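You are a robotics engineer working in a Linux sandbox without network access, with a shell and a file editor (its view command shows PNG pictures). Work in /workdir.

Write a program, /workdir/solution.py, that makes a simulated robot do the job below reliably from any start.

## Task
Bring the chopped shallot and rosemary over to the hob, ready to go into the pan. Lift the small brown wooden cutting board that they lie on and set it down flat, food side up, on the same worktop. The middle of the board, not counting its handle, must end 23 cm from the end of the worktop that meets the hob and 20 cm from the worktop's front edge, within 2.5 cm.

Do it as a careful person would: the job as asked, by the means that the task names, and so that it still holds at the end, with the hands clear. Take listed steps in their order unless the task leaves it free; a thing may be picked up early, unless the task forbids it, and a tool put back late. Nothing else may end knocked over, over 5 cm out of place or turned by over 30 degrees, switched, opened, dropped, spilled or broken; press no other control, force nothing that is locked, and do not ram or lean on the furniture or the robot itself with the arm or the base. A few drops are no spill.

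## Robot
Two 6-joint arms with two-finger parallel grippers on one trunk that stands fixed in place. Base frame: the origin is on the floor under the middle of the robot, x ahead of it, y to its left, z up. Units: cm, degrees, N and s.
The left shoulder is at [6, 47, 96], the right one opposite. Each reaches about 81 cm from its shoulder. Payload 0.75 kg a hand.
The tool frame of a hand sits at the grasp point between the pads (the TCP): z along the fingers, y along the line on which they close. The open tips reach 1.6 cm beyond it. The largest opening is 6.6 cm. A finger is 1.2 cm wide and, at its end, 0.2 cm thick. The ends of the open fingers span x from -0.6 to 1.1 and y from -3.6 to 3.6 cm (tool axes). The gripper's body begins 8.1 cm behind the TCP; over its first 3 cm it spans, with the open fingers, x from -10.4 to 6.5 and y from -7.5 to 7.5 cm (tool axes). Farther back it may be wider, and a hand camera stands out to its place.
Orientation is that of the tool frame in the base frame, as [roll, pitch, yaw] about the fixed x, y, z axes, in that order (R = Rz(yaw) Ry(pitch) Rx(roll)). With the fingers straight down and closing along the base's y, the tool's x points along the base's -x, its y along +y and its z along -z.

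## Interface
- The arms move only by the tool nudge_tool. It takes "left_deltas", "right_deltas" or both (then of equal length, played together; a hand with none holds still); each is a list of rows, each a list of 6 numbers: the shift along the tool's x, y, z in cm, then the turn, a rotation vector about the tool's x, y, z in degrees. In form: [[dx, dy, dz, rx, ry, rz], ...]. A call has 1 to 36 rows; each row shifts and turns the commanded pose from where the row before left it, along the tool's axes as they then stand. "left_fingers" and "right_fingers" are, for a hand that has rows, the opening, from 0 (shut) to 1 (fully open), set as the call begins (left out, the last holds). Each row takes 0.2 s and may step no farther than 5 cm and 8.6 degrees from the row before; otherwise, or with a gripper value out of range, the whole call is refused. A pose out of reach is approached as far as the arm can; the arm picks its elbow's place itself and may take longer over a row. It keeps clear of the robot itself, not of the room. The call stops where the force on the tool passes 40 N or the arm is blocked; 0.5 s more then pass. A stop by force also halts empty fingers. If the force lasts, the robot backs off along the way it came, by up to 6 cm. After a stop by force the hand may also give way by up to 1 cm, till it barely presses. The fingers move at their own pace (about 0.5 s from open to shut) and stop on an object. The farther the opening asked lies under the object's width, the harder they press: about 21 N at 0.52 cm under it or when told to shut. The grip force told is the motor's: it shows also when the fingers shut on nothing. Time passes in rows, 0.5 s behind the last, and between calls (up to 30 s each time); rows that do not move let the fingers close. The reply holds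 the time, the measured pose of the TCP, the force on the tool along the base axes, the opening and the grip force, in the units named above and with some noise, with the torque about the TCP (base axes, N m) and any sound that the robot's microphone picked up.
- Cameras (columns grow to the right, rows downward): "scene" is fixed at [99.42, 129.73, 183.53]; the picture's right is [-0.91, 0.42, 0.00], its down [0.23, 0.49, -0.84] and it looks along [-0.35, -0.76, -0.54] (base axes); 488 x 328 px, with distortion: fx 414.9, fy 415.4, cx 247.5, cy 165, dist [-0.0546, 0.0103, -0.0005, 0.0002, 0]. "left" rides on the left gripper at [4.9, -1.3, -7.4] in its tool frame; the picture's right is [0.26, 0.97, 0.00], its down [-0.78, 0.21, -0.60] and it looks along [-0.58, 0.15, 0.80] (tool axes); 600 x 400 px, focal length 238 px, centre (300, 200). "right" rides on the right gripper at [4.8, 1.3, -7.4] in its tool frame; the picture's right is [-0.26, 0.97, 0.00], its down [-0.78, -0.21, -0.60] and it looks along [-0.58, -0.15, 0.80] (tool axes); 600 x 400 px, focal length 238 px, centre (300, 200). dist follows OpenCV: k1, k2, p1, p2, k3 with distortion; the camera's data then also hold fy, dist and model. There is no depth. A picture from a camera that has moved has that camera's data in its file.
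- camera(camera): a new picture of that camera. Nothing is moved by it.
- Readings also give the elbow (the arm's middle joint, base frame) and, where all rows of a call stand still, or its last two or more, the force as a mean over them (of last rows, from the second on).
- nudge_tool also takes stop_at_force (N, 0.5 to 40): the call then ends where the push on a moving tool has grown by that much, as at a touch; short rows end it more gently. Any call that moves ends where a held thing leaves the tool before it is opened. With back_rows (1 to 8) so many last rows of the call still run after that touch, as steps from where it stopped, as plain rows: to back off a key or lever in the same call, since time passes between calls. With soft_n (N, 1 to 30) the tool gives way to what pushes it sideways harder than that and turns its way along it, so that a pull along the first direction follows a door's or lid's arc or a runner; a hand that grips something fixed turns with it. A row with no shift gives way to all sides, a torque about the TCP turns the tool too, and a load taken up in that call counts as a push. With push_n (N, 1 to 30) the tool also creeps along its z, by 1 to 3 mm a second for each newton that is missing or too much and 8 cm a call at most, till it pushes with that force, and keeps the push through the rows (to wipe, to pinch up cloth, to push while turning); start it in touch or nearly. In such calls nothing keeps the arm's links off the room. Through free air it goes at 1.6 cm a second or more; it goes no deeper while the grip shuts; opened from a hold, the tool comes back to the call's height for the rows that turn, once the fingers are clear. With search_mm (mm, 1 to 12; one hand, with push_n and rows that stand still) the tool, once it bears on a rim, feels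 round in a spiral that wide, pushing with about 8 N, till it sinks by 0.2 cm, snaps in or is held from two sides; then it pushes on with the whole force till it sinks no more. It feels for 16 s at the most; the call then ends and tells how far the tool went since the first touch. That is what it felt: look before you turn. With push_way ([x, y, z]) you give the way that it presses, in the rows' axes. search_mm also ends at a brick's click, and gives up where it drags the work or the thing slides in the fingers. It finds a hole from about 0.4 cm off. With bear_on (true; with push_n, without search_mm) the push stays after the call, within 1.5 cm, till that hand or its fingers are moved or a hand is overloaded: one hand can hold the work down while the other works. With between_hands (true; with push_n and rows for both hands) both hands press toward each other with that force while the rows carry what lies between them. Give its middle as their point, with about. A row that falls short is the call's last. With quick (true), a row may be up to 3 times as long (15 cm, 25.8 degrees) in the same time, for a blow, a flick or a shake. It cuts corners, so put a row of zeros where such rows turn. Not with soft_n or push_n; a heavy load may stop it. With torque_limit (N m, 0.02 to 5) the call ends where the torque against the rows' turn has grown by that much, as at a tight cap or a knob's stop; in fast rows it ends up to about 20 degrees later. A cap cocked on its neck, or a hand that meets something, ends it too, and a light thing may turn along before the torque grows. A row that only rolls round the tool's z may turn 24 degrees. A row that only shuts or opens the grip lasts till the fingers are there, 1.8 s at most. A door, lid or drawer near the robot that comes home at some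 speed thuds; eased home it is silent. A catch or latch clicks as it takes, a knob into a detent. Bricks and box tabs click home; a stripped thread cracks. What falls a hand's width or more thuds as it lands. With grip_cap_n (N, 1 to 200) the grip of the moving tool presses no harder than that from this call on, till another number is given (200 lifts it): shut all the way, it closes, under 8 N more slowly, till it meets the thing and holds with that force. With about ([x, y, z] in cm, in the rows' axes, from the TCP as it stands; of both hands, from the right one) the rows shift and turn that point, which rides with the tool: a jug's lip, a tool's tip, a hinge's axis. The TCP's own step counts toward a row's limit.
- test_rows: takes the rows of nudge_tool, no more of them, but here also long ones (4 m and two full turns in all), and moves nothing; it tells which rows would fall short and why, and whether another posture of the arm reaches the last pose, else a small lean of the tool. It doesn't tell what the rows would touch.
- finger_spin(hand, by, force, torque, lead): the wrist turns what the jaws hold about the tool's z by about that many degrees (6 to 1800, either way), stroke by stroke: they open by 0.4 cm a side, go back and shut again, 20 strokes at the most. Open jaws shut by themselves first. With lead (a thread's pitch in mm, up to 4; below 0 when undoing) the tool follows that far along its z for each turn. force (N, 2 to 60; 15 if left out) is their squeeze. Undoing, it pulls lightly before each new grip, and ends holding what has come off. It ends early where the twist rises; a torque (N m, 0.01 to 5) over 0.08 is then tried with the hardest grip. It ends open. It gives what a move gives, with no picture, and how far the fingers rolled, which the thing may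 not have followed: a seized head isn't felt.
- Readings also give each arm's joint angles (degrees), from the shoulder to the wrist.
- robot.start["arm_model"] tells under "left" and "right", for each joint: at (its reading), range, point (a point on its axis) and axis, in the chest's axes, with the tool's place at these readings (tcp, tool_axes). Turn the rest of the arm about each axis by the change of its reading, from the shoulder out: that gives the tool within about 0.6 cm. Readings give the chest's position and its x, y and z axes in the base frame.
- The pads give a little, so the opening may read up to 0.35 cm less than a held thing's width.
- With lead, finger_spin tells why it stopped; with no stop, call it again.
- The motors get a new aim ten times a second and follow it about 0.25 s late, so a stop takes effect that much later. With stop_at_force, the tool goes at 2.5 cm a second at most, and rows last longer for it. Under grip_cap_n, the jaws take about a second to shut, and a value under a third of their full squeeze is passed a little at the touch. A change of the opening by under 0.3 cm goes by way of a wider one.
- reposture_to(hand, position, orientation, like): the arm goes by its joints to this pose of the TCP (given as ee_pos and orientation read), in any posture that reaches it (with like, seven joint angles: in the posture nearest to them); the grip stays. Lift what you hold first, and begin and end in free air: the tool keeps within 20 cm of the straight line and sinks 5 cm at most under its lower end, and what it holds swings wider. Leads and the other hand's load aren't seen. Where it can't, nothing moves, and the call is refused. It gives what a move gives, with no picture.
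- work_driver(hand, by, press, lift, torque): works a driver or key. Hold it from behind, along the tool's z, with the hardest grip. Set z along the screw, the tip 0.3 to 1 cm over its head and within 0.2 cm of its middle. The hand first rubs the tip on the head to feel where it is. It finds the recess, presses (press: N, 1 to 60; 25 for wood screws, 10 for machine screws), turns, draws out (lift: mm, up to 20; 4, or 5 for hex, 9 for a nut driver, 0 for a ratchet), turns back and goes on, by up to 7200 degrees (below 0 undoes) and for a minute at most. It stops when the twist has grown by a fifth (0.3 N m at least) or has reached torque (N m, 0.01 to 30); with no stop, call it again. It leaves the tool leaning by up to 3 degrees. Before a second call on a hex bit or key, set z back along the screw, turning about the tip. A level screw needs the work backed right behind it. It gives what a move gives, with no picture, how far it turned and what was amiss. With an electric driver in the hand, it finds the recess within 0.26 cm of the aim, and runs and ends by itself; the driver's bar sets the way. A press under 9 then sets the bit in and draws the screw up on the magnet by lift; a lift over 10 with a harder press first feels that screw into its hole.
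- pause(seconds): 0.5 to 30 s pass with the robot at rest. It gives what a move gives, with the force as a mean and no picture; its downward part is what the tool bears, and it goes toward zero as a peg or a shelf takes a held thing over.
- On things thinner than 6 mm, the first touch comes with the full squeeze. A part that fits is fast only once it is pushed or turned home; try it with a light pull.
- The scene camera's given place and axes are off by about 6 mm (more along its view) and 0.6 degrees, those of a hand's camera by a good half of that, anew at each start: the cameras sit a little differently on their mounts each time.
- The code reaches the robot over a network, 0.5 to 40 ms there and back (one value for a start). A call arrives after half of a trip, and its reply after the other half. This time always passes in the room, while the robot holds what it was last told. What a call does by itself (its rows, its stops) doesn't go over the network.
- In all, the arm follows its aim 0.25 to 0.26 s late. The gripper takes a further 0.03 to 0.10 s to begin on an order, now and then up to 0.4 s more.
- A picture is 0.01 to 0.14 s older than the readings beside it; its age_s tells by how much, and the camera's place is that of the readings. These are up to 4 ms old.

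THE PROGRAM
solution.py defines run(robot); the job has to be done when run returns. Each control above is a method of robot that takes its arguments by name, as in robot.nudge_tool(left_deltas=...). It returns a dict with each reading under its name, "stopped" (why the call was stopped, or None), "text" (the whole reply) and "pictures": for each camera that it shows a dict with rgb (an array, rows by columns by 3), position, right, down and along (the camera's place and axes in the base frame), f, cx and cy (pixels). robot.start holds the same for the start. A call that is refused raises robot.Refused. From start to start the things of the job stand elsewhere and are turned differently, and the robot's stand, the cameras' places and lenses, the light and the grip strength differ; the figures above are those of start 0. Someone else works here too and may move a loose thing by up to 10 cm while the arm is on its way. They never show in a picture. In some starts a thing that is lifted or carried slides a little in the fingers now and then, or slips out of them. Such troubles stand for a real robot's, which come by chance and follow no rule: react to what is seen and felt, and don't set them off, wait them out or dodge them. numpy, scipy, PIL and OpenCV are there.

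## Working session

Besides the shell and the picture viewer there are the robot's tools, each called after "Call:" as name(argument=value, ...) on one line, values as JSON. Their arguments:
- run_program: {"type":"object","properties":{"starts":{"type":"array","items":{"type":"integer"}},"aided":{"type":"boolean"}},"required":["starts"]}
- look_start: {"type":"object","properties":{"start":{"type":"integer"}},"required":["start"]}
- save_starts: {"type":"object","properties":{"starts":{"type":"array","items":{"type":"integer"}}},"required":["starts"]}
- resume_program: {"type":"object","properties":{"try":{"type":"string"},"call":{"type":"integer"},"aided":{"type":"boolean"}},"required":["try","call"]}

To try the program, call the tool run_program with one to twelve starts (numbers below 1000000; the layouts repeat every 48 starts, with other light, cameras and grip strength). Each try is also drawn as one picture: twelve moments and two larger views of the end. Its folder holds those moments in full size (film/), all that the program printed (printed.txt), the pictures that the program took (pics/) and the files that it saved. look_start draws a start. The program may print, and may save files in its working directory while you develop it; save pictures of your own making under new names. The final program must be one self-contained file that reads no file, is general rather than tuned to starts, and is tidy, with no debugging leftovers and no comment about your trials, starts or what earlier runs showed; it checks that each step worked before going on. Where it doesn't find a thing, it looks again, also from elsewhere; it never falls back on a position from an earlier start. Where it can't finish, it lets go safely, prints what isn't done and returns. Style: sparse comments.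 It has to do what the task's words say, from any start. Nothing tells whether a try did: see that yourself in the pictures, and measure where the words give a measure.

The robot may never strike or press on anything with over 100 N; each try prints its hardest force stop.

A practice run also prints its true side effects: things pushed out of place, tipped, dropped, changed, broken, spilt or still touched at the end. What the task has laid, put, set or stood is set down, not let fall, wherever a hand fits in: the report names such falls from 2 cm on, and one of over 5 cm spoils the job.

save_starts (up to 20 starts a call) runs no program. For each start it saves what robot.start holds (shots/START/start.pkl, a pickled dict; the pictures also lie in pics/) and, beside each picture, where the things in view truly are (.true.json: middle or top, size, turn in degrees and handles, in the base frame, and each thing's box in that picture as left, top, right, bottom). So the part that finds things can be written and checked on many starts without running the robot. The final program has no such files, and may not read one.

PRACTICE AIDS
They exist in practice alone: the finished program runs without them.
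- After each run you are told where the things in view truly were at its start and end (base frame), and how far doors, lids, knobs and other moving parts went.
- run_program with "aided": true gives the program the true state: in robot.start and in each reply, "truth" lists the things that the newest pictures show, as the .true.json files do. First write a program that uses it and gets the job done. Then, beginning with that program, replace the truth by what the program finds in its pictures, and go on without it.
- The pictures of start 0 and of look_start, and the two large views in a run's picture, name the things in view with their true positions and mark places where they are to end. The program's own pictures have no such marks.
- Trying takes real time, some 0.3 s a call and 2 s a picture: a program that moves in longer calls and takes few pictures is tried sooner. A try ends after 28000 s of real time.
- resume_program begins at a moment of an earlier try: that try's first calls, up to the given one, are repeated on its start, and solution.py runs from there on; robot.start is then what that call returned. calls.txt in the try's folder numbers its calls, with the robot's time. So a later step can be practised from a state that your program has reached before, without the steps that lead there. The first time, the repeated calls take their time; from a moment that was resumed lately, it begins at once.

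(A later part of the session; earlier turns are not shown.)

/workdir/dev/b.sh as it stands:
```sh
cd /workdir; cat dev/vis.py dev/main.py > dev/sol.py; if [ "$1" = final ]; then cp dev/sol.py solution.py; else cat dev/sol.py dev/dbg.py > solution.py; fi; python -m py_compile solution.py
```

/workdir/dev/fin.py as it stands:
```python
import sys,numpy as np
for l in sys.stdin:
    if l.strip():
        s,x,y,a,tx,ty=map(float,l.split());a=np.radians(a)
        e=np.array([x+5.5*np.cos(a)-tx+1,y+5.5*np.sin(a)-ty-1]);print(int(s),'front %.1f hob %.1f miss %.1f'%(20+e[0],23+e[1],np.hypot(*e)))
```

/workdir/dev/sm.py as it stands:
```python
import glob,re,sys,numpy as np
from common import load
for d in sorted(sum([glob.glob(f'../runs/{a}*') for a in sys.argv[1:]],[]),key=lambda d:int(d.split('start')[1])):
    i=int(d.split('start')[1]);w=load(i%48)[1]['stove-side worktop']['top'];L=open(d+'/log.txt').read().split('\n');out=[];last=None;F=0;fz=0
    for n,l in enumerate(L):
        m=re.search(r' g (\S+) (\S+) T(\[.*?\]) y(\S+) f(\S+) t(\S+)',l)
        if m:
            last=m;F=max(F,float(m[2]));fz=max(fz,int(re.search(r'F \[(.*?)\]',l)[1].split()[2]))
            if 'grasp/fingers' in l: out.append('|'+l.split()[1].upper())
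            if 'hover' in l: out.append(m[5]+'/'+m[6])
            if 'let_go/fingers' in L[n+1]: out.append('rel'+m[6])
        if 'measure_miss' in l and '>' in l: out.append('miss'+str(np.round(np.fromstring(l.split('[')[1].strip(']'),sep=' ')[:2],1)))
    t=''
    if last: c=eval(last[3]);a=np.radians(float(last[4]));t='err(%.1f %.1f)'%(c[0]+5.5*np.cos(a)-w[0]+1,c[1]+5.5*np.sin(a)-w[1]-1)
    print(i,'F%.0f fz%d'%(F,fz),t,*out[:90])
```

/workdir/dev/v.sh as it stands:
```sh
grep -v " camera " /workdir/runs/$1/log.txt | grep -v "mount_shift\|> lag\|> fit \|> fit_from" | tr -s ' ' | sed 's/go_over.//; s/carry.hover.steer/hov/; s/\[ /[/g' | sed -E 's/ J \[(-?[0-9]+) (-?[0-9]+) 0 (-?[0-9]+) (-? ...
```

View /tmp/ends036.png

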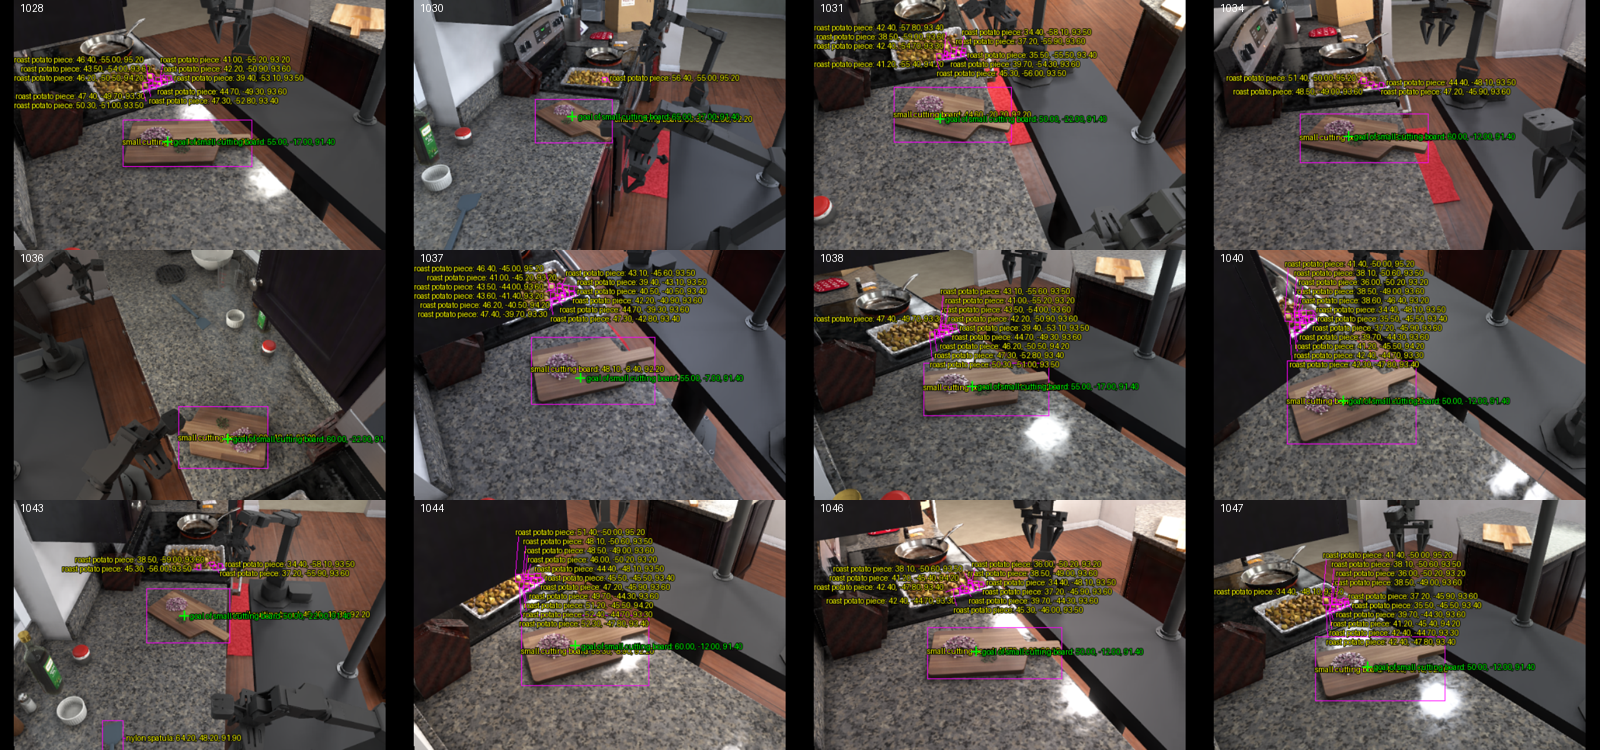

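Call:
run_program(starts=[48001,48050,48099,48148,48232,48281,48330,48379,48428,48477,48526,48575])

```text
start 48001: the program ran to its end; ended at 61 s after 49 calls; force stops 1, the hardest at 45 N; side effects: none; picture: runs/037_start48001/film.png
truly, at the start (base frame, cm): small cutting board middle [40.9, -8.4, 92.2], turned 0.0 degrees; stove-side worktop top [46.0, -48.0, 91.4], turned -90.0 degrees; trivet middle [61.0, 57.0, 92.3], turned -90.0 degrees; nylon spatula middle [59.2, 23.2, 91.9], turned -76.0 degrees; roast potato piece middle [37.4, -79.7, 93.3], turned -91.0 degrees; roast potato piece middle [42.8, -79.6, 93.2], turned -90.0 degrees; roast potato piece middle [42.2, -80.9, 93.9], turned -140.0 degrees; roast potato piece middle [48.3, -79.5, 93.1], turned -90.0 degrees; roast potato piece middle [40.3, -81.0, 93.5], turned -89.0 degrees; roast potato piece middle [44.7, -80.8, 93.3], turned -88.0 degrees
truly, at the end (base frame, cm): small cutting board middle [41.2, -44.2, 92.2], turned -28.0 degrees; stove-side worktop top [46.0, -48.0, 91.4], turned -90.0 degrees; trivet middle [61.0, 57.0, 92.3], turned -90.0 degrees; roast potato piece middle [34.7, -79.3, 93.6], turned -90.0 degrees; roast potato piece middle [30.5, -80.5, 93.4], turned -84.0 degrees; roast potato piece middle [32.2, -80.9, 93.6], turned -33.0 degrees; roast potato piece middle [37.4, -79.7, 93.3], turned -91.0 degrees; roast potato piece middle [36.2, -80.4, 94.2], turned -81.0 degrees; roast potato piece middle [33.6, -81.4, 93.2], turned -89.0 degrees; roast potato piece middle [29.4, -83.1, 93.5], turned -90.0 degrees; roast potato piece middle [31.7, -82.6, 93.4], turned -89.0 degrees; roast potato piece middle [42.8, -79.6, 93.2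], turned -90.0 degrees; roast potato piece middle [40.3, -81.0, 93.5], turned -89.0 degrees; roast potato piece middle [42.2, -80.9, 93.9], turned -140.0 degrees; roast potato piece middle [37.4, -82.8, 93.4], turned -90.0 degrees; roast potato piece middle [33.5, -84.0, 93.6], turned -90.0 degrees
truly, parts that move: cutlery drawer slides from 0 (shut) to 420 (open) mm: 0 at the start, 0 to 0 on the way, 0 at the end
The board lies by the hob, 0.9 cm from the asked place.

start 48050: the program ran to its end; ended at 104 s after 78 calls; force stops 0; side effects: none; picture: runs/037_start48050/film.png
truly, at the start (base frame, cm): small cutting board middle [42.3, 12.1, 92.2], turned 0.0 degrees; stove-side worktop top [51.0, -23.0, 91.4], turned -90.0 degrees; cutlery drawer middle [52.3, -19.2, 77.5], slid to 0.0 (shut 0.0, open 42.0); roast potato piece middle [39.7, -54.3, 93.6], turned -90.0 degrees; roast potato piece middle [35.5, -55.5, 93.4], turned -84.0 degrees; roast potato piece middle [37.2, -55.9, 93.6], turned -33.0 degrees; roast potato piece middle [41.2, -55.5, 94.2], turned -81.0 degrees; roast potato piece middle [38.6, -56.4, 93.2], turned -89.0 degrees; roast potato piece middle [34.4, -58.1, 93.5], turned -90.0 degrees; roast potato piece middle [36.7, -57.6, 93.4], turned -89.0 degrees; roast potato piece middle [45.3, -56.0, 93.5], turned -89.0 degrees; roast potato piece middle [47.2, -55.9, 93.9], turned -140.0 degrees; roast potato piece middle [42.3, -57.8, 93.4], turned -90.0 degrees
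truly, at the end (base frame, cm): small cutting board middle [45.1, -19.1, 92.2], turned -25.0 degrees; stove-side worktop top [51.0, -23.0, 91.4], turned -90.0 degrees; roast potato piece middle [35.5, -55.5, 93.4], turned -84.0 degrees; roast potato piece middle [39.7, -54.3, 93.6], turned -90.0 degrees; nylon spatula middle [64.2, 48.1, 91.9], turned -76.0 degrees; roast potato piece middle [37.2, -55.9, 93.6], turned -33.0 degrees; roast potato piece middle [41.2, -55.5, 94.2], turned -81.0 degrees; roast potato piece middle [42.4, -54.7, 93.3], turned -91.0 degrees; roast potato piece middle [38.6, -56.4, 93.2], turned -89.0 degrees; roast potato piece middle [34.4, -58.1, 93.5], turned -90.0 degrees; roast potato piece middle [36.7, -57.6, 93.4], turned -89.0 degrees; roast potato piece middle [40.8, -56.4, 93.2], turned -90.0 degrees; roast potato piece middle [38.5, -59.0, 93.6], turned -90.0 degrees; roast potato piece middle [45.3, -56.0, 93.5], turned -89.0 degrees; roast potato piece middle [47.8, -54.6, 93.2], turned -90.0 degrees
truly, parts that move: cutlery drawer slides from 0 (shut) to 420 (open) mm: 0 at the start, 0 to 0 on the way, 0 at the end
The board lies by the hob, 0.1 cm from the asked place.

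start 48099: the program ran to its end; ended at 61 s after 42 calls; force stops 0; side effects: none; picture: runs/037_start48099/film.png
truly, at the start (base frame, cm): small cutting board middle [42.5, 4.6, 92.2], turned 0.0 degrees; stove-side worktop top [51.0, -13.0, 91.4], turned -90.0 degrees; nylon spatula middle [64.2, 58.2, 91.9], turned -76.0 degrees; roast potato piece middle [35.5, -45.5, 93.4], turned -84.0 degrees; roast potato piece middle [39.7, -44.3, 93.6], turned -90.0 degrees; roast potato piece middle [37.2, -45.9, 93.6], turned -33.0 degrees; roast potato piece middle [38.6, -46.4, 93.2], turned -89.0 degrees; roast potato piece middle [34.4, -48.1, 93.5], turned -90.0 degrees; baking top drawer middle [52.1, 49.0, 77.4], slid to 0.0 (shut 0.0, open 42.0); roast potato piece middle [36.7, -47.6, 93.4], turned -89.0 degrees; trivet middle [66.0, 92.0, 92.3], turned -90.0 degrees; cutlery drawer middle [52.3, -9.1, 77.5], slid to 0.0 (shut 0.0, open 42.0); roast potato piece middle [38.5, -49.0, 93.6], turned -90.0 degrees; roast potato piece middle [36.0, -50.2, 93.2], turned -90.0 degrees; roast potato piece middle [38.1, -50.6, 93.5], turned -64.0 degrees; roast potato piece middle [41.4, -50.0, 95.2], turned -87.0 degrees
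truly, at the end (base frame, cm): small cutting board middle [44.0, -10.8, 92.2], turned -21.0 degrees; stove-side worktop top [51.0, -13.0, 91.4], turned -90.0 degrees; roast potato piece middle [35.5, -45.5, 93.4], turned -84.0 degrees; roast potato piece middle [37.2, -45.9, 93.6], turned -33.0 degrees; roast potato piece middle [39.7, -44.3, 93.6], turned -90.0 degrees; roast potato piece middle [34.4, -48.1, 93.5], turned -90.0 degrees; roast potato piece middle [41.2, -45.4, 94.2], turned -81.0 degrees; roast potato piece middle [38.6, -46.4, 93.2], turned -89.0 degrees; roast potato piece middle [36.7, -47.6, 93.4], turned -89.0 degrees; roast potato piece middle [42.4, -44.7, 93.3], turned -91.0 degrees; roast potato piece middle [40.8, -46.4, 93.2], turned -90.0 degrees; roast potato piece middle [38.5, -49.0, 93.6], turned -90.0 degrees; roast potato piece middle [36.0, -50.2, 93.2], turned -90.0 degrees; roast potato piece middle [42.4, -47.8, 93.4], turned -90.0 degrees; roast potato piece middle [38.1, -50.6, 93.5], turned -64.0 degrees; roast potato piece middle [41.4, -50.0, 95.2], turned -87.0 degrees
truly, parts that move: baking top drawer slides from 0 (shut) to 420 (open) mm: 0 at the start, 0 to 0 on the way, 0 at the end; cutlery drawer slides from 0 (shut) to 420 (open) mm: 0 at the start, 0 to 0 on the way, 0 at the end
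The board lies by the hob, 1.3 cm from the asked place.

start 48148: the program ran to its end; ended at 182 s after 120 calls; force stops 0; side effects: none; picture: runs/037_start48148/film.png
truly, at the start (base frame, cm): small cutting board middle [52.5, 6.2, 92.2], turned 0.0 degrees; stove-side worktop top [61.0, -18.0, 91.4], turned -90.0 degrees
truly, at the end (base frame, cm): small cutting board middle [55.0, -14.4, 92.2], turned -31.0 degrees; stove-side worktop top [61.0, -18.0, 91.4], turned -90.0 degrees; roast potato piece middle [45.5, -50.5, 93.4], turned -84.0 degrees; roast potato piece middle [47.2, -50.9, 93.6], turned -33.0 degrees; roast potato piece middle [49.7, -49.3, 93.6], turned -90.0 degrees; roast potato piece middle [44.4, -53.1, 93.5], turned -90.0 degrees; roast potato piece middle [46.7, -52.6, 93.4], turned -89.0 degrees; roast potato piece middle [51.2, -50.5, 94.2], turned -81.0 degrees; roast potato piece middle [48.6, -51.4, 93.2], turned -89.0 degrees; roast potato piece middle [52.4, -49.7, 93.3], turned -91.0 degrees; roast potato piece middle [50.8, -51.4, 93.2], turned -90.0 degrees; roast potato piece middle [46.0, -55.2, 93.2], turned -90.0 degrees; roast potato piece middle [48.5, -54.0, 93.6], turned -90.0 degrees; roast potato piece middle [48.1, -55.6, 93.5], turned -64.0 degrees; roast potato piece middle [52.3, -52.8, 93.4], turned -90.0 degrees; roast potato piece middle [51.4, -55.0, 95.2], turned -87.0 degrees
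truly, parts that move: cutlery drawer slides from 0 (shut) to 420 (open) mm: 0 at the start, 0 to 0 on the way, 0 at the end
Looking again: the board slipped out of the fingers.
Looking again: the left arm was stopped (stopped in row 8 (left hand): the held thing left the tool; the commanded pose is now the measured one).
The board lies by the hob, 0.2 cm from the asked place.

start 48232: the program ran to its end; ended at 64 s after 49 calls; force stops 0; side effects: none; picture: runs/037_start48232/film.png
truly, at the start (base frame, cm): small cutting board middle [52.5, 10.2, 92.2], turned 0.0 degrees; stove-side worktop top [61.0, -18.0, 91.4], turned -90.0 degrees; roast potato piece middle [49.7, -49.3, 93.6], turned -90.0 degrees; roast potato piece middle [47.2, -50.9, 93.6], turned -33.0 degrees; roast potato piece middle [44.4, -53.1, 93.5], turned -90.0 degrees; roast potato piece middle [51.2, -50.4, 94.2], turned -81.0 degrees; roast potato piece middle [52.4, -49.7, 93.3], turned -91.0 degrees; roast potato piece middle [48.5, -54.0, 93.6], turned -90.0 degrees; roast potato piece middle [46.0, -55.2, 93.2], turned -90.0 degrees; roast potato piece middle [52.4, -52.8, 93.4], turned -90.0 degrees; roast potato piece middle [55.3, -51.0, 93.5], turned -89.0 degrees; roast potato piece middle [48.1, -55.6, 93.5], turned -64.0 degrees; cutlery drawer middle [62.3, -14.1, 77.5], slid to 0.0 (shut 0.0, open 42.0); roast potato piece middle [51.4, -55.0, 95.2], turned -87.0 degrees; roast potato piece middle [51.0, -54.6, 93.4], turned -90.0 degrees
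truly, at the end (base frame, cm): small cutting board middle [53.8, -15.4, 92.2], turned -28.0 degrees; stove-side worktop top [61.0, -18.0, 91.4], turned -90.0 degrees; roast potato piece middle [45.5, -50.5, 93.4], turned -84.0 degrees; roast potato piece middle [47.2, -50.9, 93.6], turned -33.0 degrees; roast potato piece middle [49.7, -49.3, 93.6], turned -90.0 degrees; roast potato piece middle [44.4, -53.1, 93.5], turned -90.0 degrees; roast potato piece middle [46.7, -52.6, 93.4], turned -89.0 degrees; roast potato piece middle [51.2, -50.4, 94.2], turned -81.0 degrees; roast potato piece middle [48.6, -51.4, 93.2], turned -89.0 degrees; roast potato piece middle [52.4, -49.7, 93.3], turned -91.0 degrees; roast potato piece middle [50.8, -51.4, 93.2], turned -90.0 degrees; roast potato piece middle [48.5, -54.0, 93.6], turned -90.0 degrees; roast potato piece middle [46.0, -55.2, 93.2], turned -90.0 degrees; roast potato piece middle [48.1, -55.6, 93.5], turned -64.0 degrees; roast potato piece middle [52.4, -52.8, 93.4], turned -90.0 degrees; roast potato piece middle [51.4, -55.0, 95.2], turned -87.0 degrees
truly, parts that move: cutlery drawer slides from 0 (shut) to 420 (open) mm: 0 at the start, 0 to 0 on the way, 0 at the end
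The board lies by the hob, 1.6 cm from the asked place.

start 48281: the program ran to its end; ended at 65 s after 48 calls; force stops 0; side effects: none; picture: runs/037_start48281/film.png
truly, at the start (base frame, cm): small cutting board middle [54.9, 14.7, 92.2], turned 0.0 degrees; stove-side worktop top [56.0, -18.0, 91.4], turned -90.0 degrees; cutlery drawer middle [57.3, -14.1, 77.5], slid to 0.0 (shut 0.0, open 42.0); roast potato piece middle [44.7, -49.3, 93.6], turned -90.0 degrees
truly, at the end (base frame, cm): small cutting board middle [49.9, -13.7, 92.2], turned -27.0 degrees; stove-side worktop top [56.0, -18.0, 91.4], turned -90.0 degrees; roast potato piece middle [40.5, -50.5, 93.4], turned -84.0 degrees; roast potato piece middle [42.2, -50.9, 93.6], turned -33.0 degrees; roast potato piece middle [44.7, -49.3, 93.6], turned -90.0 degrees; roast potato piece middle [39.4, -53.1, 93.5], turned -90.0 degrees; roast potato piece middle [46.2, -50.4, 94.2], turned -81.0 degrees; roast potato piece middle [43.6, -51.4, 93.2], turned -89.0 degrees; roast potato piece middle [41.7, -52.6, 93.4], turned -89.0 degrees; roast potato piece middle [47.4, -49.7, 93.3], turned -91.0 degrees; roast potato piece middle [45.8, -51.4, 93.2], turned -90.0 degrees; roast potato piece middle [43.5, -54.0, 93.6], turned -90.0 degrees; roast potato piece middle [41.0, -55.2, 93.2], turned -90.0 degrees; roast potato piece middle [47.4, -52.8, 93.4], turned -90.0 degrees; roast potato piece middle [43.1, -55.6, 93.5], turned -64.0 degrees; roast potato piece middle [50.3, -51.0, 93.5], turned -89.0 degrees
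truly, parts that move: cutlery drawer slides from 0 (shut) to 420 (open) mm: 0 at the start, 0 to 0 on the way, 0 at the end
The board lies by the hob, 0.5 cm from the asked place.

start 48330: the program ran to its end; ended at 116 s after 79 calls; force stops 0; side effects: none; picture: runs/037_start48330/film.png
truly, at the start (base frame, cm): small cutting board middle [45.7, 33.0, 92.2], turned 0.0 degrees; stove-side worktop top [51.0, 7.0, 91.4], turned -90.0 degrees; roast potato piece middle [35.7, -40.8, 93.3], turned -90.0 degrees; roast potato piece middle [38.5, -40.0, 94.0], turned -97.0 degrees; roast potato piece middle [37.3, -40.1, 93.3], turned -89.0 degrees; roast potato piece middle [39.8, -41.0, 93.4], turned -90.0 degrees; roast potato piece middle [37.2, -36.1, 94.0], turned -48.0 degrees; roast potato piece middle [37.3, -37.8, 93.2], turned -90.0 degrees; roast potato piece middle [35.7, -35.9, 93.2], turned -90.0 degrees; roast potato piece middle [41.5, -42.5, 93.2], turned -89.0 degrees; roast potato piece middle [42.5, -41.3, 93.4], turned -108.0 degrees; roast potato piece middle [41.6, -39.5, 93.2], turned -90.0 degrees; roast potato piece middle [35.0, -33.8, 93.5], turned -90.0 degrees; roast potato piece middle [38.8, -36.1, 93.4], turned -91.0 degrees; roast potato piece middle [37.4, -34.5, 93.5], turned -90.0 degrees; roast potato piece middle [40.6, -37.3, 93.3], turned -90.0 degrees
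truly, at the end (base frame, cm): small cutting board middle [43.9, 7.4, 92.2], turned 0.0 degrees; stove-side worktop top [51.0, 7.0, 91.4], turned -90.0 degrees; roast potato piece middle [35.5, -25.5, 93.4], turned -84.0 degrees; roast potato piece middle [34.4, -28.1, 93.5], turned -90.0 degrees; roast potato piece middle [37.2, -25.9, 93.6], turned -33.0 degrees; roast potato piece middle [36.7, -27.6, 93.4], turned -89.0 degrees; roast potato piece middle [39.7, -24.3, 93.6], turned -90.0 degrees; roast potato piece middle [38.6, -26.4, 93.2], turned -89.0 degrees; roast potato piece middle [36.0, -30.2, 93.2], turned -90.0 degrees; roast potato piece middle [41.2, -25.4, 94.2], turned -81.0 degrees; roast potato piece middle [38.5, -29.0, 93.6], turned -90.0 degrees; roast potato piece middle [38.1, -30.6, 93.5], turned -64.0 degrees; roast potato piece middle [35.0, -33.8, 93.5], turned -90.0 degrees; roast potato piece middle [40.8, -26.4, 93.2], turned -90.0 degrees; roast potato piece middle [41.4, -30.0, 95.2], turned -87.0 degrees; roast potato piece middle [42.4, -24.7, 93.3], turned -91.0 degrees
truly, parts that move: cutlery drawer slides from 0 (shut) to 420 (open) mm: 0 at the start, 0 to 0 on the way, 0 at the end
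The board lies by the hob, 0.4 cm from the asked place.

start 48379: the program ran to its end; ended at 66 s after 49 calls; force stops 0; side effects: none; picture: runs/037_start48379/film.png
truly, at the start (base frame, cm): small cutting board middle [58.7, 22.4, 92.2], turned 0.0 degrees; stove-side worktop top [61.0, -18.0, 91.4], turned -90.0 degrees
truly, at the end (base frame, cm): small cutting board middle [55.0, -13.3, 92.2], turned -30.0 degrees; stove-side worktop top [61.0, -18.0, 91.4], turned -90.0 degrees; roast potato piece middle [45.5, -50.5, 93.4], turned -84.0 degrees; roast potato piece middle [47.2, -50.9, 93.6], turned -33.0 degrees; roast potato piece middle [49.7, -49.3, 93.6], turned -90.0 degrees; roast potato piece middle [44.4, -53.1, 93.5], turned -90.0 degrees; roast potato piece middle [46.7, -52.6, 93.4], turned -89.0 degrees; roast potato piece middle [51.2, -50.4, 94.2], turned -81.0 degrees; roast potato piece middle [48.6, -51.4, 93.2], turned -89.0 degrees; roast potato piece middle [52.4, -49.7, 93.3], turned -91.0 degrees; roast potato piece middle [50.8, -51.4, 93.2], turned -90.0 degrees; roast potato piece middle [48.5, -54.0, 93.6], turned -90.0 degrees; roast potato piece middle [46.0, -55.2, 93.2], turned -90.0 degrees; roast potato piece middle [48.1, -55.6, 93.5], turned -64.0 degrees; roast potato piece middle [52.4, -52.8, 93.4], turned -90.0 degrees; roast potato piece middle [51.4, -55.0, 95.2], turned -87.0 degrees
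truly, parts that move: cutlery drawer slides from 0 (shut) to 420 (open) mm: 0 at the start, 0 to 0 on the way, 0 at the end; baking top drawer slides from 0 (shut) to 420 (open) mm: 0 at the start, 0 to 0 on the way, 0 at the end
The board lies by the hob, 0.8 cm from the asked place.

start 48428: the program ran to its end; ended at 62 s after 44 calls; force stops 0; side effects: none; picture: runs/037_start48428/film.png
truly, at the start (base frame, cm): small cutting board middle [52.3, 24.6, 92.2], turned 0.0 degrees; stove-side worktop top [61.0, -13.0, 91.4], turned -90.0 degrees
truly, at the end (base frame, cm): small cutting board middle [54.8, -8.5, 92.2], turned -26.0 degrees; stove-side worktop top [61.0, -13.0, 91.4], turned -90.0 degrees; roast potato piece middle [45.5, -45.5, 93.4], turned -84.0 degrees; roast potato piece middle [47.2, -45.9, 93.6], turned -33.0 degrees; roast potato piece middle [44.4, -48.1, 93.5], turned -90.0 degrees; roast potato piece middle [49.7, -44.3, 93.6], turned -90.0 degrees; roast potato piece middle [46.7, -47.6, 93.4], turned -89.0 degrees; roast potato piece middle [48.6, -46.4, 93.2], turned -89.0 degrees; roast potato piece middle [51.2, -45.5, 94.2], turned -81.0 degrees; roast potato piece middle [52.4, -44.7, 93.3], turned -91.0 degrees; roast potato piece middle [46.0, -50.2, 93.2], turned -90.0 degrees; roast potato piece middle [50.8, -46.4, 93.2], turned -90.0 degrees; roast potato piece middle [48.5, -49.0, 93.6], turned -90.0 degrees; roast potato piece middle [48.1, -50.6, 93.5], turned -64.0 degrees; roast potato piece middle [51.4, -50.0, 95.2], turned -87.0 degrees; roast potato piece middle [52.3, -47.8, 93.4], turned -90.0 degrees
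truly, parts that move: cutlery drawer slides from 0 (shut) to 420 (open) mm: 0 at the start, 0 to 0 on the way, 0 at the end; baking top drawer slides from 0 (shut) to 420 (open) mm: 0 at the start, 0 to 0 on the way, 0 at the end
The board lies by the hob, 1.0 cm from the asked place.

start 48477: the program ran to its end; ended at 114 s after 81 calls; force stops 0; side effects: none; picture: runs/037_start48477/film.png
truly, at the start (base frame, cm): small cutting board middle [62.0, 26.8, 92.2], turned 0.0 degrees; stove-side worktop top [61.0, -13.0, 91.4], turned -90.0 degrees
truly, at the end (base frame, cm): small cutting board middle [54.8, -9.0, 92.2], turned -27.0 degrees; stove-side worktop top [61.0, -13.0, 91.4], turned -90.0 degrees; roast potato piece middle [45.5, -45.5, 93.4], turned -84.0 degrees; roast potato piece middle [47.2, -45.9, 93.6], turned -33.0 degrees; roast potato piece middle [44.4, -48.1, 93.5], turned -90.0 degrees; roast potato piece middle [49.7, -44.3, 93.6], turned -90.0 degrees; roast potato piece middle [46.7, -47.6, 93.4], turned -89.0 degrees; roast potato piece middle [48.6, -46.4, 93.2], turned -89.0 degrees; roast potato piece middle [51.2, -45.4, 94.2], turned -81.0 degrees; roast potato piece middle [52.4, -44.7, 93.3], turned -91.0 degrees; roast potato piece middle [46.0, -50.2, 93.2], turned -90.0 degrees; roast potato piece middle [50.8, -46.4, 93.2], turned -90.0 degrees; roast potato piece middle [48.5, -49.0, 93.6], turned -90.0 degrees; roast potato piece middle [48.1, -50.6, 93.5], turned -64.0 degrees; roast potato piece middle [51.4, -50.0, 95.2], turned -87.0 degrees; roast potato piece middle [52.4, -47.8, 93.4], turned -90.0 degrees
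truly, parts that move: cutlery drawer slides from 0 (shut) to 420 (open) mm: 0 at the start, 0 to 0 on the way, 0 at the end; baking top drawer slides from 0 (shut) to 420 (open) mm: 0 at the start, 0 to 0 on the way, 0 at the end
Looking again: the board sags in the fingers.
The board lies by the hob, 0.6 cm from the asked place.

start 48526: the program ran to its end; ended at 111 s after 78 calls; force stops 0; side effects: none; picture: runs/037_start48526/film.png
truly, at the start (base frame, cm): small cutting board middle [55.5, 13.3, 92.2], turned 0.0 degrees; stove-side worktop top [56.0, -18.0, 91.4], turned -90.0 degrees; cutlery drawer middle [57.3, -14.1, 77.5], slid to 0.0 (shut 0.0, open 42.0); nylon spatula middle [69.2, 53.2, 91.9], turned -76.0 degrees; trivet middle [71.0, 87.0, 92.3], turned -90.0 degrees; roast potato piece middle [39.4, -53.1, 93.5], turned -90.0 degrees
truly, at the end (base frame, cm): small cutting board middle [50.2, -14.1, 92.2], turned -28.0 degrees; stove-side worktop top [56.0, -18.0, 91.4], turned -90.0 degrees; roast potato piece middle [40.5, -50.5, 93.4], turned -84.0 degrees; roast potato piece middle [44.7, -49.3, 93.6], turned -90.0 degrees; roast potato piece middle [42.2, -50.9, 93.6], turned -33.0 degrees; roast potato piece middle [39.4, -53.1, 93.5], turned -90.0 degrees; roast potato piece middle [46.2, -50.4, 94.2], turned -81.0 degrees; roast potato piece middle [43.6, -51.4, 93.2], turned -89.0 degrees; roast potato piece middle [41.7, -52.6, 93.4], turned -89.0 degrees; roast potato piece middle [47.4, -49.7, 93.3], turned -91.0 degrees; roast potato piece middle [45.8, -51.4, 93.2], turned -90.0 degrees; roast potato piece middle [43.5, -54.0, 93.6], turned -90.0 degrees; roast potato piece middle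 [41.0, -55.2, 93.2], turned -90.0 degrees; roast potato piece middle [47.4, -52.8, 93.4], turned -90.0 degrees; roast potato piece middle [50.3, -51.0, 93.5], turned -89.0 degrees; roast potato piece middle [43.1, -55.6, 93.5], turned -64.0 degrees
truly, parts that move: cutlery drawer slides from 0 (shut) to 420 (open) mm: 0 at the start, 0 to 0 on the way, 0 at the end
The board lies by the hob, 0.6 cm from the asked place.

start 48575: the program ran to its end; ended at 529 s after 343 calls; force stops 0; side effects: none; picture: runs/037_start48575/film.png
truly, at the start (base frame, cm): small cutting board middle [64.2, 17.1, 92.2], turned 0.0 degrees; stove-side worktop top [66.0, -18.0, 91.4], turned -90.0 degrees
truly, at the end (base frame, cm): small cutting board middle [57.5, -13.5, 92.2], turned -19.0 degrees; stove-side worktop top [66.0, -18.0, 91.4], turned -90.0 degrees; roast potato piece middle [50.5, -50.5, 93.4], turned -84.0 degrees; roast potato piece middle [52.2, -50.9, 93.6], turned -33.0 degrees; roast potato piece middle [49.4, -53.1, 93.5], turned -90.0 degrees; roast potato piece middle [54.7, -49.3, 93.6], turned -90.0 degrees; roast potato piece middle [51.7, -52.6, 93.4], turned -89.0 degrees; roast potato piece middle [53.6, -51.4, 93.2], turned -89.0 degrees; roast potato piece middle [56.2, -50.5, 94.2], turned -81.0 degrees; roast potato piece middle [57.4, -49.7, 93.3], turned -91.0 degrees; roast potato piece middle [51.0, -55.2, 93.2], turned -90.0 degrees; roast potato piece middle [55.8, -51.4, 93.2], turned -90.0 degrees; roast potato piece middle [53.5, -54.0, 93.6], turned -90.0 degrees; roast potato piece middle [53.1, -55.6, 93.5], turned -64.0 degrees; roast potato piece middle [57.3, -52.8, 93.4], turned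 -90.0 degrees
truly, parts that move: baking top drawer slides from 0 (shut) to 420 (open) mm: 0 at the start, 0 to 0 on the way, 0 at the end; cutlery drawer slides from 0 (shut) to 420 (open) mm: 0 at the start, 0 to 0 on the way, 0 at the end
Looking again: the board sags in the fingers.
Looking again: the board slipped out of the fingers.
Looking again: the board sags in the fingers.
Looking again: the board sags in the fingers.
Not done: the board is not known to lie at its place by the hob, as the board lies 2.8 cm off its place.
```

```bash
cd /workdir; cp solution.py dev/final_v1.py; python dev/fin.py <<'E'
48001 41.2 -44.2 -28 46 -48
48050 45.1 -19.1 -25 51 -23
48099 44.0 -10.8 -21 51 -13
48148 55.0 -14.4 -31 61 -18
48232 53.8 -15.4 -28 61 -18
48281 49.9 -13.7 -27 56 -18
48330 43.9 7.4 0 51 7
48379 55.0 -13.3 -30 61 -18
48428 54.8 -8.5 -26 61 -13
48477 54.8 -9.0 -27 61 -13
48526 50.2 -14.1 -28 56 -18
48575 57.5 -13.5 -19 66 -18
E
sh dev/b.sh
```

```text
48001 front 21.1 hob 23.2 miss 1.1
48050 front 20.1 hob 23.6 miss 0.6
48099 front 19.1 hob 22.2 miss 1.2
48148 front 19.7 hob 22.8 miss 0.4
48232 front 18.7 hob 22.0 miss 1.7
48281 front 19.8 hob 23.8 miss 0.8
48330 front 19.4 hob 22.4 miss 0.8
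48379 front 19.8 hob 23.9 miss 1.0
48428 front 19.7 hob 24.1 miss 1.1
48477 front 19.7 hob 23.5 miss 0.6
48526 front 20.1 hob 23.3 miss 0.3
48575 front 17.7 hob 24.7 miss 2.9
```

View /workdir/runs/037_start48575/film.png

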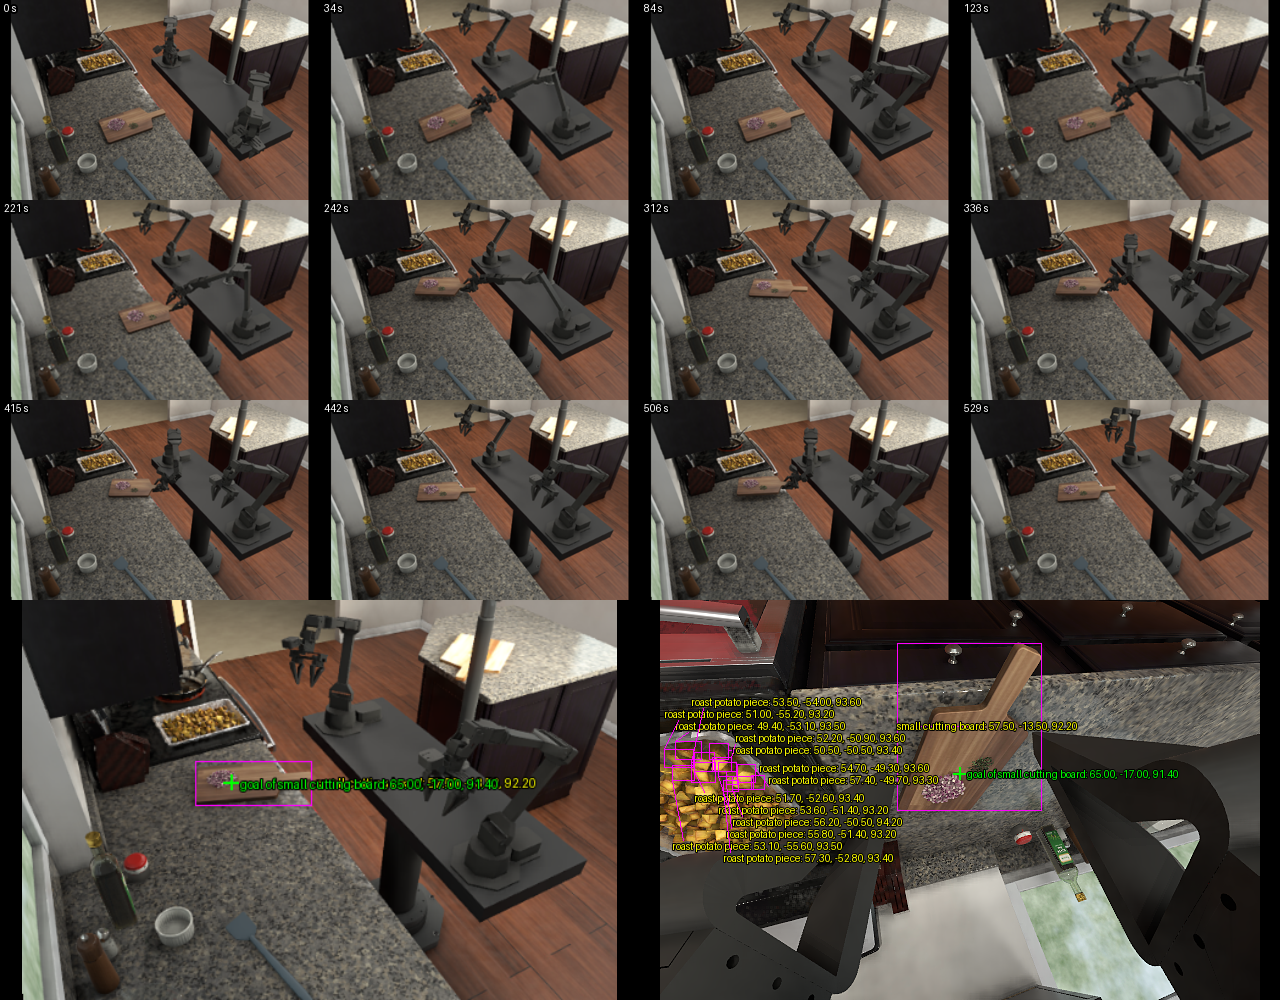

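Call:
run_program(starts=[48575], aided=true)

```text
start 48575: the program ran to its end; ended at 538 s after 351 calls; force stops 2, the hardest at 40 N; side effects: none; picture: runs/038_start48575/film.png
truly, at the start (base frame, cm): small cutting board middle [64.2, 17.1, 92.2], turned 0.0 degrees; stove-side worktop top [66.0, -18.0, 91.4], turned -90.0 degrees
truly, at the end (base frame, cm): small cutting board middle [57.5, -13.7, 92.2], turned -16.0 degrees; stove-side worktop top [66.0, -18.0, 91.4], turned -90.0 degrees; roast potato piece middle [50.5, -50.5, 93.4], turned -84.0 degrees; roast potato piece middle [52.2, -50.9, 93.6], turned -33.0 degrees; roast potato piece middle [49.4, -53.1, 93.5], turned -90.0 degrees; roast potato piece middle [54.7, -49.3, 93.6], turned -90.0 degrees; roast potato piece middle [51.7, -52.6, 93.4], turned -89.0 degrees; roast potato piece middle [53.6, -51.4, 93.2], turned -89.0 degrees; roast potato piece middle [56.2, -50.5, 94.2], turned -81.0 degrees; roast potato piece middle [57.4, -49.7, 93.3], turned -91.0 degrees; roast potato piece middle [51.0, -55.2, 93.2], turned -90.0 degrees; roast potato piece middle [55.8, -51.4, 93.2], turned -90.0 degrees; roast potato piece middle [53.5, -54.0, 93.6], turned -90.0 degrees; roast potato piece middle [53.1, -55.6, 93.5], turned -64.0 degrees; roast potato piece middle [57.3, -52.8, 93.4], turned -90.0 degrees
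truly, parts that move: baking top drawer slides from 0 (shut) to 420 (open) mm: 0 at the start, 0 to 0 on the way, 0 at the end; cutlery drawer slides from 0 (shut) to 420 (open) mm: 0 at the start, 0 to 0 on the way, 0 at the end
Looking again: the board sags in the fingers.
Looking again: the board sags in the fingers.
Looking again: the left arm was stopped (stopped in row 5 (left hand): the held thing left the tool; the commanded pose is now the measured one).
Looking again: the board sags in the fingers.
Not done: the board is not known to lie at its place by the hob, as the board lies 2.8 cm off its place.
```

```bash
cd /workdir/dev; python sm.py 038; sh v.sh 038_start48575 | grep -E "find_edge|find_worktop"; sh v.sh 038_start48575 | tail -36 | grep -v "park\|track\|overlook\|let_go/steer\|close_in/travel" | cut -c1-150
```

```text
48575 F26 fz13 err(-2.2 1.8) |L 0.0/4.2 rel0.0 |L 0.0/4.3 rel0.0 |L 0.0/4.0 0.0/2.1 |L |L 0.0/4.0 rel0.0 |L rel0.0 |L 2.9/7.9 4.1/7.0 3.7/4.2 4.4/4.7 4.0/4.0 4.3/4.5 3.8/4.8 rel2.1 miss[ 2.  -2.2] |R rel0.0 |R 2.0/4.0 3.1/3.5 rel1.7 miss[ 2.3 -1.8] |R rel0.0 |R 3.4/4.2 3.8/4.7 rel2.2 miss[ 2.  -2.2] |R rel0.0 |R 3.6/4.5 4.2/5.4 rel2.2 miss[ 1.9 -2.1]
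 > find_edge [45.5 17.2 91.4][0. 0. -0.5]
5 r find_worktop/travel [43.1 -31.5 101.9][19.1 61. 41.2] F [1 1 6] g 6.61 0.0 T[64.2, 17.1, 92.2] y0.0 f0.0 t0.0 J16,-8,108,14,54,-12
 > find_worktop [43.4 -38.1 91.4][0. 0. -0.5]
 > find_board [55.3 -17. 93.1][0. 0. -21.1]
 > plan right[63.6 -15.2 93.1][0. 0. -16.5]
 > close_in [56. -14.9 94.2][0. 0. -19.3]
 > plan right[63.6 -15.2 94.2][0. 0. -16.5]
326 r grasp/steer [39.7 -9.1 94.7][-2.5 30.2 -20.9] F [-4 -9 3] g 6.6 0.1 T[50.0, -13.7, 92.2] y-21.0 f0.0 t0.0 J69,30,85,-62,78,109
327 r grasp/steer [40.8 -9.7 93.5][-2.5 30.4 -20.7] F [0 4 6] g 6.6 0.0 T[50.0, -13.7, 92.2] y-21.0 f0.0 t0.0 J68,31,86,-63,76,110
328 r grasp/steer [41.4 -9.7 91.9][-2.5 30.5 -20.4] F [-2 -4 4] g 6.6 0.0 T[50.0, -13.7, 92.2] y-21.0 f0.0 t0.0 J67,32,86,-64,74,112
329 r grasp/steer [41.6 -9.8 91.4][-2. 30.3 -20.2] F [1 4 6] g 6.6 0.0 T[50.0, -13.7, 92.2] y-21.0 f0.0 t0.0 J67,33,87,-64,73,113
330 r grasp/touch_down [41.6 -9.8 91. ][-2.1 30.3 -20.4] F [-1 2 5] g 6.6 0.1 T[50.0, -13.7, 92.2] y-21.0 f0.0 t0.0 J67,33,87,-64,73,114
331 r grasp/fingers [41.6 -9.8 90.9][-2. 30.1 -20.1] F [0 7 6] g 4.26 25.4 T[50.0, -13.8, 92.2] y-21.0 f0.0 t0.0 J67,33,87,-64,73,114
333 r carry/steer [41.9 -8.9 94. ][-0.4 25.5 -20.2] F [-3 -10 -10] g 4.26 25.2 T[50.3, -13.1, 95.1] y-22.0 f2.3 t3.4 J68,33,84,-68,77,114
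334 r hov [41.8 -9.5 95.2][-3.1 19.6 -20.4] F [6 12 0] g 4.24 24.4 T[50.4, -13.8, 96.3] y-21.0 f3.6 t4.5 J69,33,86,-73,80,114
 > error [-0.75 -0.53 -2.91]
336 r hov [48.4 -9.8 95.9][-0.4 20.2 -14.9] F [1 3 -13] g 4.24 24.6 T[57.3, -13.5, 97.1] y-17.0 f4.2 t5.4 J61,33,84,-77,69,112
 > error [0.01 0.38 -1.09]
338 r put_down/steer [48.3 -10.4 94.1][-2.8 21.8 -14.2] F [2 6 -2] g 4.24 24.8 T[57.3, -13.8, 94.9] y-15.0 f2.2 t3.2 J61,33,86,-77,67,111
339 r put_down/steer [48.3 -10.6 93.5][-3.2 25.5 -14.4] F [-1 0 -14] g 4.24 24.9 T[57.4, -13.9, 93.9] y-15.0 f0.0 t3.3 J60,33,86,-73,65,108
340 r put_down/steer [48.3 -10.9 92.7][-3.6 30.6 -14.5] F [-2 -1 -11] g 4.24 24.7 T[57.4, -14.0, 93.4] y-15.0 f0.0 t2.4 J59,32,85,-68,63,104
341 r put_down/steer [48.3 -10.9 92.5][-3.7 30.9 -14.6] F [-7 -12 3] g 4.24 24.8 T[57.4, -14.0, 93.3] y-15.0 f0.0 t2.1 J59,32,85,-67,63,104
342 r put_down/touch_down [48.3 -10.8 92.5][-3.2 30.8 -14.5] F [-7 -10 6] g 4.24 25.1 T[57.4, -14.0, 93.3] y-15.0 f0.0 t2.1 J59,32,85,-68,63,104
343 r put_down/touch_down [48.4 -10.8 92.5][-2.8 30.6 -14.5] F [-8 -8 9] g 4.24 25.2 T[57.4, -14.0, 93.4] y-15.0 f0.0 t2.2 J59,32,85,-68,63,105
344 r let_go/fingers [48.4 -10.3 92.7][-0.6 30.2 -13.6] F [-5 -5 7] g 6.57 0.1 T[57.5, -13.7, 92.2] y-16.0 f0.0 t0.0 J59,33,85,-68,62,107
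 > find_board [63.3 -15.1 93.1][0. 0. -16.1]
 > measure_miss [1.89 -2.07 -0. ]
```

```bash
cd /workdir/dev; sh v.sh 038_start48575 | grep -E "^[0-9]+ l |> (close_in|error|track)" | grep -v "park\|overlook\|let_go/steer\|close_in/travel\|grasp/steer\|put_down" | cut -c1-150 | head -52; grep -E "> fit |mount" ../runs/038_start48575/log.txt | head -8
```

```text
 > track 0.67
 > track 0.56
 > close_in [70.2 17. 93.2][0. 0. -1.1]
19 l grasp/touch_down [55. 17.1 91.6][3.5 34.5 0.8] F [-15 12 4] g 6.6 0.0 T[64.4, 17.0, 92.2] y0.0 f0.0 t0.0 J44,26,96,-74,37,96
20 l grasp/touch_down [55.2 17.1 91.6][3.5 34. 0.8] F [-14 9 8] g 6.6 0.1 T[64.5, 17.0, 92.2] y0.0 f0.0 t0.0 J44,26,96,-75,37,96
21 l grasp/touch_down [55.3 17. 91.6][3.4 33.4 0.6] F [-9 4 11] g 6.6 0.1 T[64.7, 16.9, 92.2] y0.0 f0.0 t0.0 J44,26,96,-76,37,98
22 l grasp/fingers [55.5 17.1 91.6][3.4 33.3 0.6] F [-6 1 12] g 4.35 25.5 T[65.1, 16.9, 92.2] y0.0 f0.0 t0.0 J44,26,96,-77,37,98
24 l carry/steer [56.3 16.3 94.8][1.8 21.2 0.1] F [10 -8 -5] g 4.4 25.0 T[65.8, 16.3, 94.2] y1.0 f0.0 t3.9 J45,26,98,-96,42,116
25 l hov [54.8 16.9 96.1][2.8 12.4 -0.7] F [16 -13 -13] g 4.36 24.7 T[64.2, 16.8, 94.3] y0.0 f0.0 t4.2 J47,24,105,-111,49,130
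 > error [-0.06 5.52 1.14]
31 l let_go/fingers [54.8 17. 92.1][2.7 34.9 0.7] F [-1 -1 3] g 6.58 0.1 T[64.4, 16.5, 92.2] y0.0 f0.0 t0.0 J44,25,96,-72,37,94
 > track 0.64
 > track 0.55
 > close_in [70.3 16.4 93.3][-0. 0. -1.5]
47 l grasp/touch_down [55. 16.7 91.7][2.9 34.5 0.1] F [-1 -2 7] g 6.58 0.0 T[64.4, 16.5, 92.2] y0.0 f0.0 t0.0 J44,26,96,-74,36,96
48 l grasp/touch_down [55.1 16.6 91.6][3.1 34. -0.1] F [0 -3 10] g 6.58 0.7 T[64.5, 16.4, 92.2] y0.0 f0.0 t0.0 J44,26,96,-75,36,97
49 l grasp/fingers [55.2 16.8 91.6][3.5 33.8 0.2] F [-3 -2 11] g 4.35 25.3 T[64.9, 16.4, 92.2] y0.0 f0.0 t0.0 J44,26,96,-75,36,97
51 l carry/steer [56.1 15.9 95. ][0.9 21.6 -0.6] F [8 -5 -6] g 4.4 25.0 T[65.5, 15.8, 93.6] y0.0 f0.0 t2.7 J46,26,98,-95,41,116
52 l hov [55. 16.5 96.6][2.6 12. -1.1] F [15 -14 -10] g 4.4 25.1 T[64.3, 16.2, 94.4] y-1.0 f0.0 t4.3 J47,24,105,-111,49,129
 > error [0.91 6.15 0.71]
59 l let_go/fingers [55.2 16.3 93. ][2.7 33.6 -0.4] F [0 0 1] g 6.58 0.0 T[64.6, 15.9, 92.2] y-1.0 f0.0 t0.0 J44,25,95,-73,37,94
 > track 0.65
 > track 0.58
 > close_in [70.5 15.6 93.2][0. 0. -2.4]
75 l grasp/touch_down [55.3 16.1 91.6][3.2 34.6 -0.4] F [-13 9 5] g 6.59 1.2 T[64.7, 15.8, 92.2] y-1.0 f0.0 t0.0 J44,27,95,-73,36,94
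76 l grasp/touch_down [55.5 16.1 91.6][3.3 34.1 -0.5] F [-11 7 8] g 6.6 0.7 T[64.8, 15.8, 92.2] y-1.0 f0.0 t0.0 J44,27,95,-74,36,95
77 l grasp/touch_down [55.6 16. 91.6][3.2 33.6 -0.6] F [-7 3 10] g 6.61 0.4 T[64.9, 15.7, 92.2] y-1.0 f0.0 t0.0 J44,27,95,-75,36,96
78 l grasp/fingers [55.7 16.1 91.6][3.3 33.7 -0.6] F [-10 8 9] g 4.37 25.1 T[65.3, 15.7, 92.2] y-1.0 f0.0 t0.0 J44,27,95,-75,36,96
80 l carry/steer [56.4 15.4 94.6][2.3 21.2 -1.1] F [8 -6 -3] g 4.4 24.6 T[65.9, 15.2, 94.0] y0.0 f0.0 t3.6 J46,27,97,-96,41,116
81 l hov [55.2 15.9 96. ][3.1 12.7 -2.2] F [14 -14 -12] g 4.41 24.6 T[64.5, 15.6, 94.3] y-2.0 f0.0 t4.0 J47,25,104,-111,48,129
 > error [0.29 4.93 1.15]
83 l hov [55.2 15.8 96.5][3.2 7.4 -3.1] F [-1 1 1] g 0.0 19.2 T[64.7, 15.6, 93.3] y-2.0 f0.0 t2.1 J47,26,106,-119,52,136
84 l let_go/fingers [55.1 15.9 96.3][3.3 7.9 -3.1] F [-1 0 0] g 6.6 0.1 T[64.7, 15.6, 93.2] y-2.0 f0.0 t1.9 J47,27,106,-119,52,136
 > track 0.74
 > track 0.58
 > close_in [70.8 15.6 93.2][-0. 0. -2.3]
99 l grasp/touch_down [55.6 16. 91.6][3.2 34.5 -1.1] F [-11 7 5] g 6.6 0.2 T[65.0, 15.6, 92.2] y-2.0 f0.0 t0.0 J44,27,94,-73,36,94
100 l grasp/touch_down [55.7 16. 91.6][3.2 34. -1.3] F [-7 3 8] g 6.6 0.0 T[65.1, 15.6, 92.2] y-2.0 f0.0 t0.0 J44,27,94,-74,36,95
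101 l grasp/touch_down [55.8 15.9 91.6][3.6 33.5 -1.3] F [-11 6 10] g 6.6 0.0 T[65.2, 15.5, 92.2] y-2.0 f0.0 t0.0 J44,27,94,-75,35,95
102 l grasp/fingers [56. 16.1 91.7][3.7 33.3 -1.1] F [2 0 0] g 4.72 0.0 T[65.7, 15.5, 92.2] y-2.0 f0.0 t0.0 J43,27,94,-76,35,96
103 l grasp/fingers [56. 16.1 91.6][3.7 33.4 -1.1] F [4 -4 2] g 4.39 24.7 T[65.7, 15.5, 92.2] y-2.0 f0.0 t0.0 J43,27,94,-75,36,95
105 l carry/steer [56.9 15.4 94.6][2.8 21.1 -1.7] F [10 -7 -4] g 4.42 25.5 T[66.3, 15.1, 94.0] y-1.0 f0.0 t3.6 J45,27,97,-97,40,115
106 l hov [55.5 15.9 96.1][3.3 12.6 -2.7] F [15 -14 -13] g 4.39 25.4 T[64.8, 15.4, 94.3] y-2.0 f0.0 t4.0 J47,25,104,-112,47,129
 > error [0.38 5.65 0.07]
113 l let_go/fingers [55.7 15.7 92. ][2.2 34.2 -2. ] F [-2 0 6] g 6.56 0.0 T[65.0, 15.1, 92.2] y-2.0 f0.0 t0.0 J44,27,94,-73,35,94
 > track 0.68
 > track 0.59
 > close_in [71. 15.1 93.2][0. 0. -2.3]
129 l grasp/touch_down [55.7 15.7 91.6][4. 34.7 -1. ] F [0 -3 10] g 6.56 0.4 T[65.1, 15.1, 92.2] y-2.0 f0.0 t0.0 J44,27,94,-72,36,92
130 l grasp/fingers [55.7 15.6 91.6][3.9 34.4 -1.1] F [0 -3 9] g 4.36 25.8 T[65.4, 15.0, 92.2] y-2.0 f0.0 t0.0 J44,27,94,-73,36,93
131 l draw_out/steer [56.2 15.4 93.2][2.5 34.3 -1.9] F [-1 0 -14] g 4.43 25.0 T[65.9, 14.8, 93.4] y-2.0 f0.0 t2.3 J43,26,92,-69,36,89
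132 l draw_out/steer [51.1 16.2 92.2][3.9 35.7 -0.6] F [16 -13 -9] g 4.4 24.9 T[60.8, 15.6, 92.6] y-2.0 f0.0 t0.7 J48,21,102,-72,38,96
  > find_mount_shift (array([0.1 , 0.26, 0.09]), np.float32(0.9029923))
  > find_mount_shift (array([0., 0., 0.]), np.float32(0.91229427))
  > fit [70.3 16.9 93.2][ 0.4 -0.5 -1.4] 0.67
  > fit [68.9 16.9 93.3][ 0.6 -1.  -1.9] 0.49
  > fit [70.3 16.9 93.2][ 0.4 -0.5 -1.4] 0.67
  > fit [67.1 16.8 93.4][ 1.  -1.8 -2.5] 0.33
  > fit [73.9 17.3 92.8][ 0.5  0.8 -0.3] 0.38
  > fit [64.2 17.1 93.2][ 0.2 -0.4 -1.5] 0.28
```

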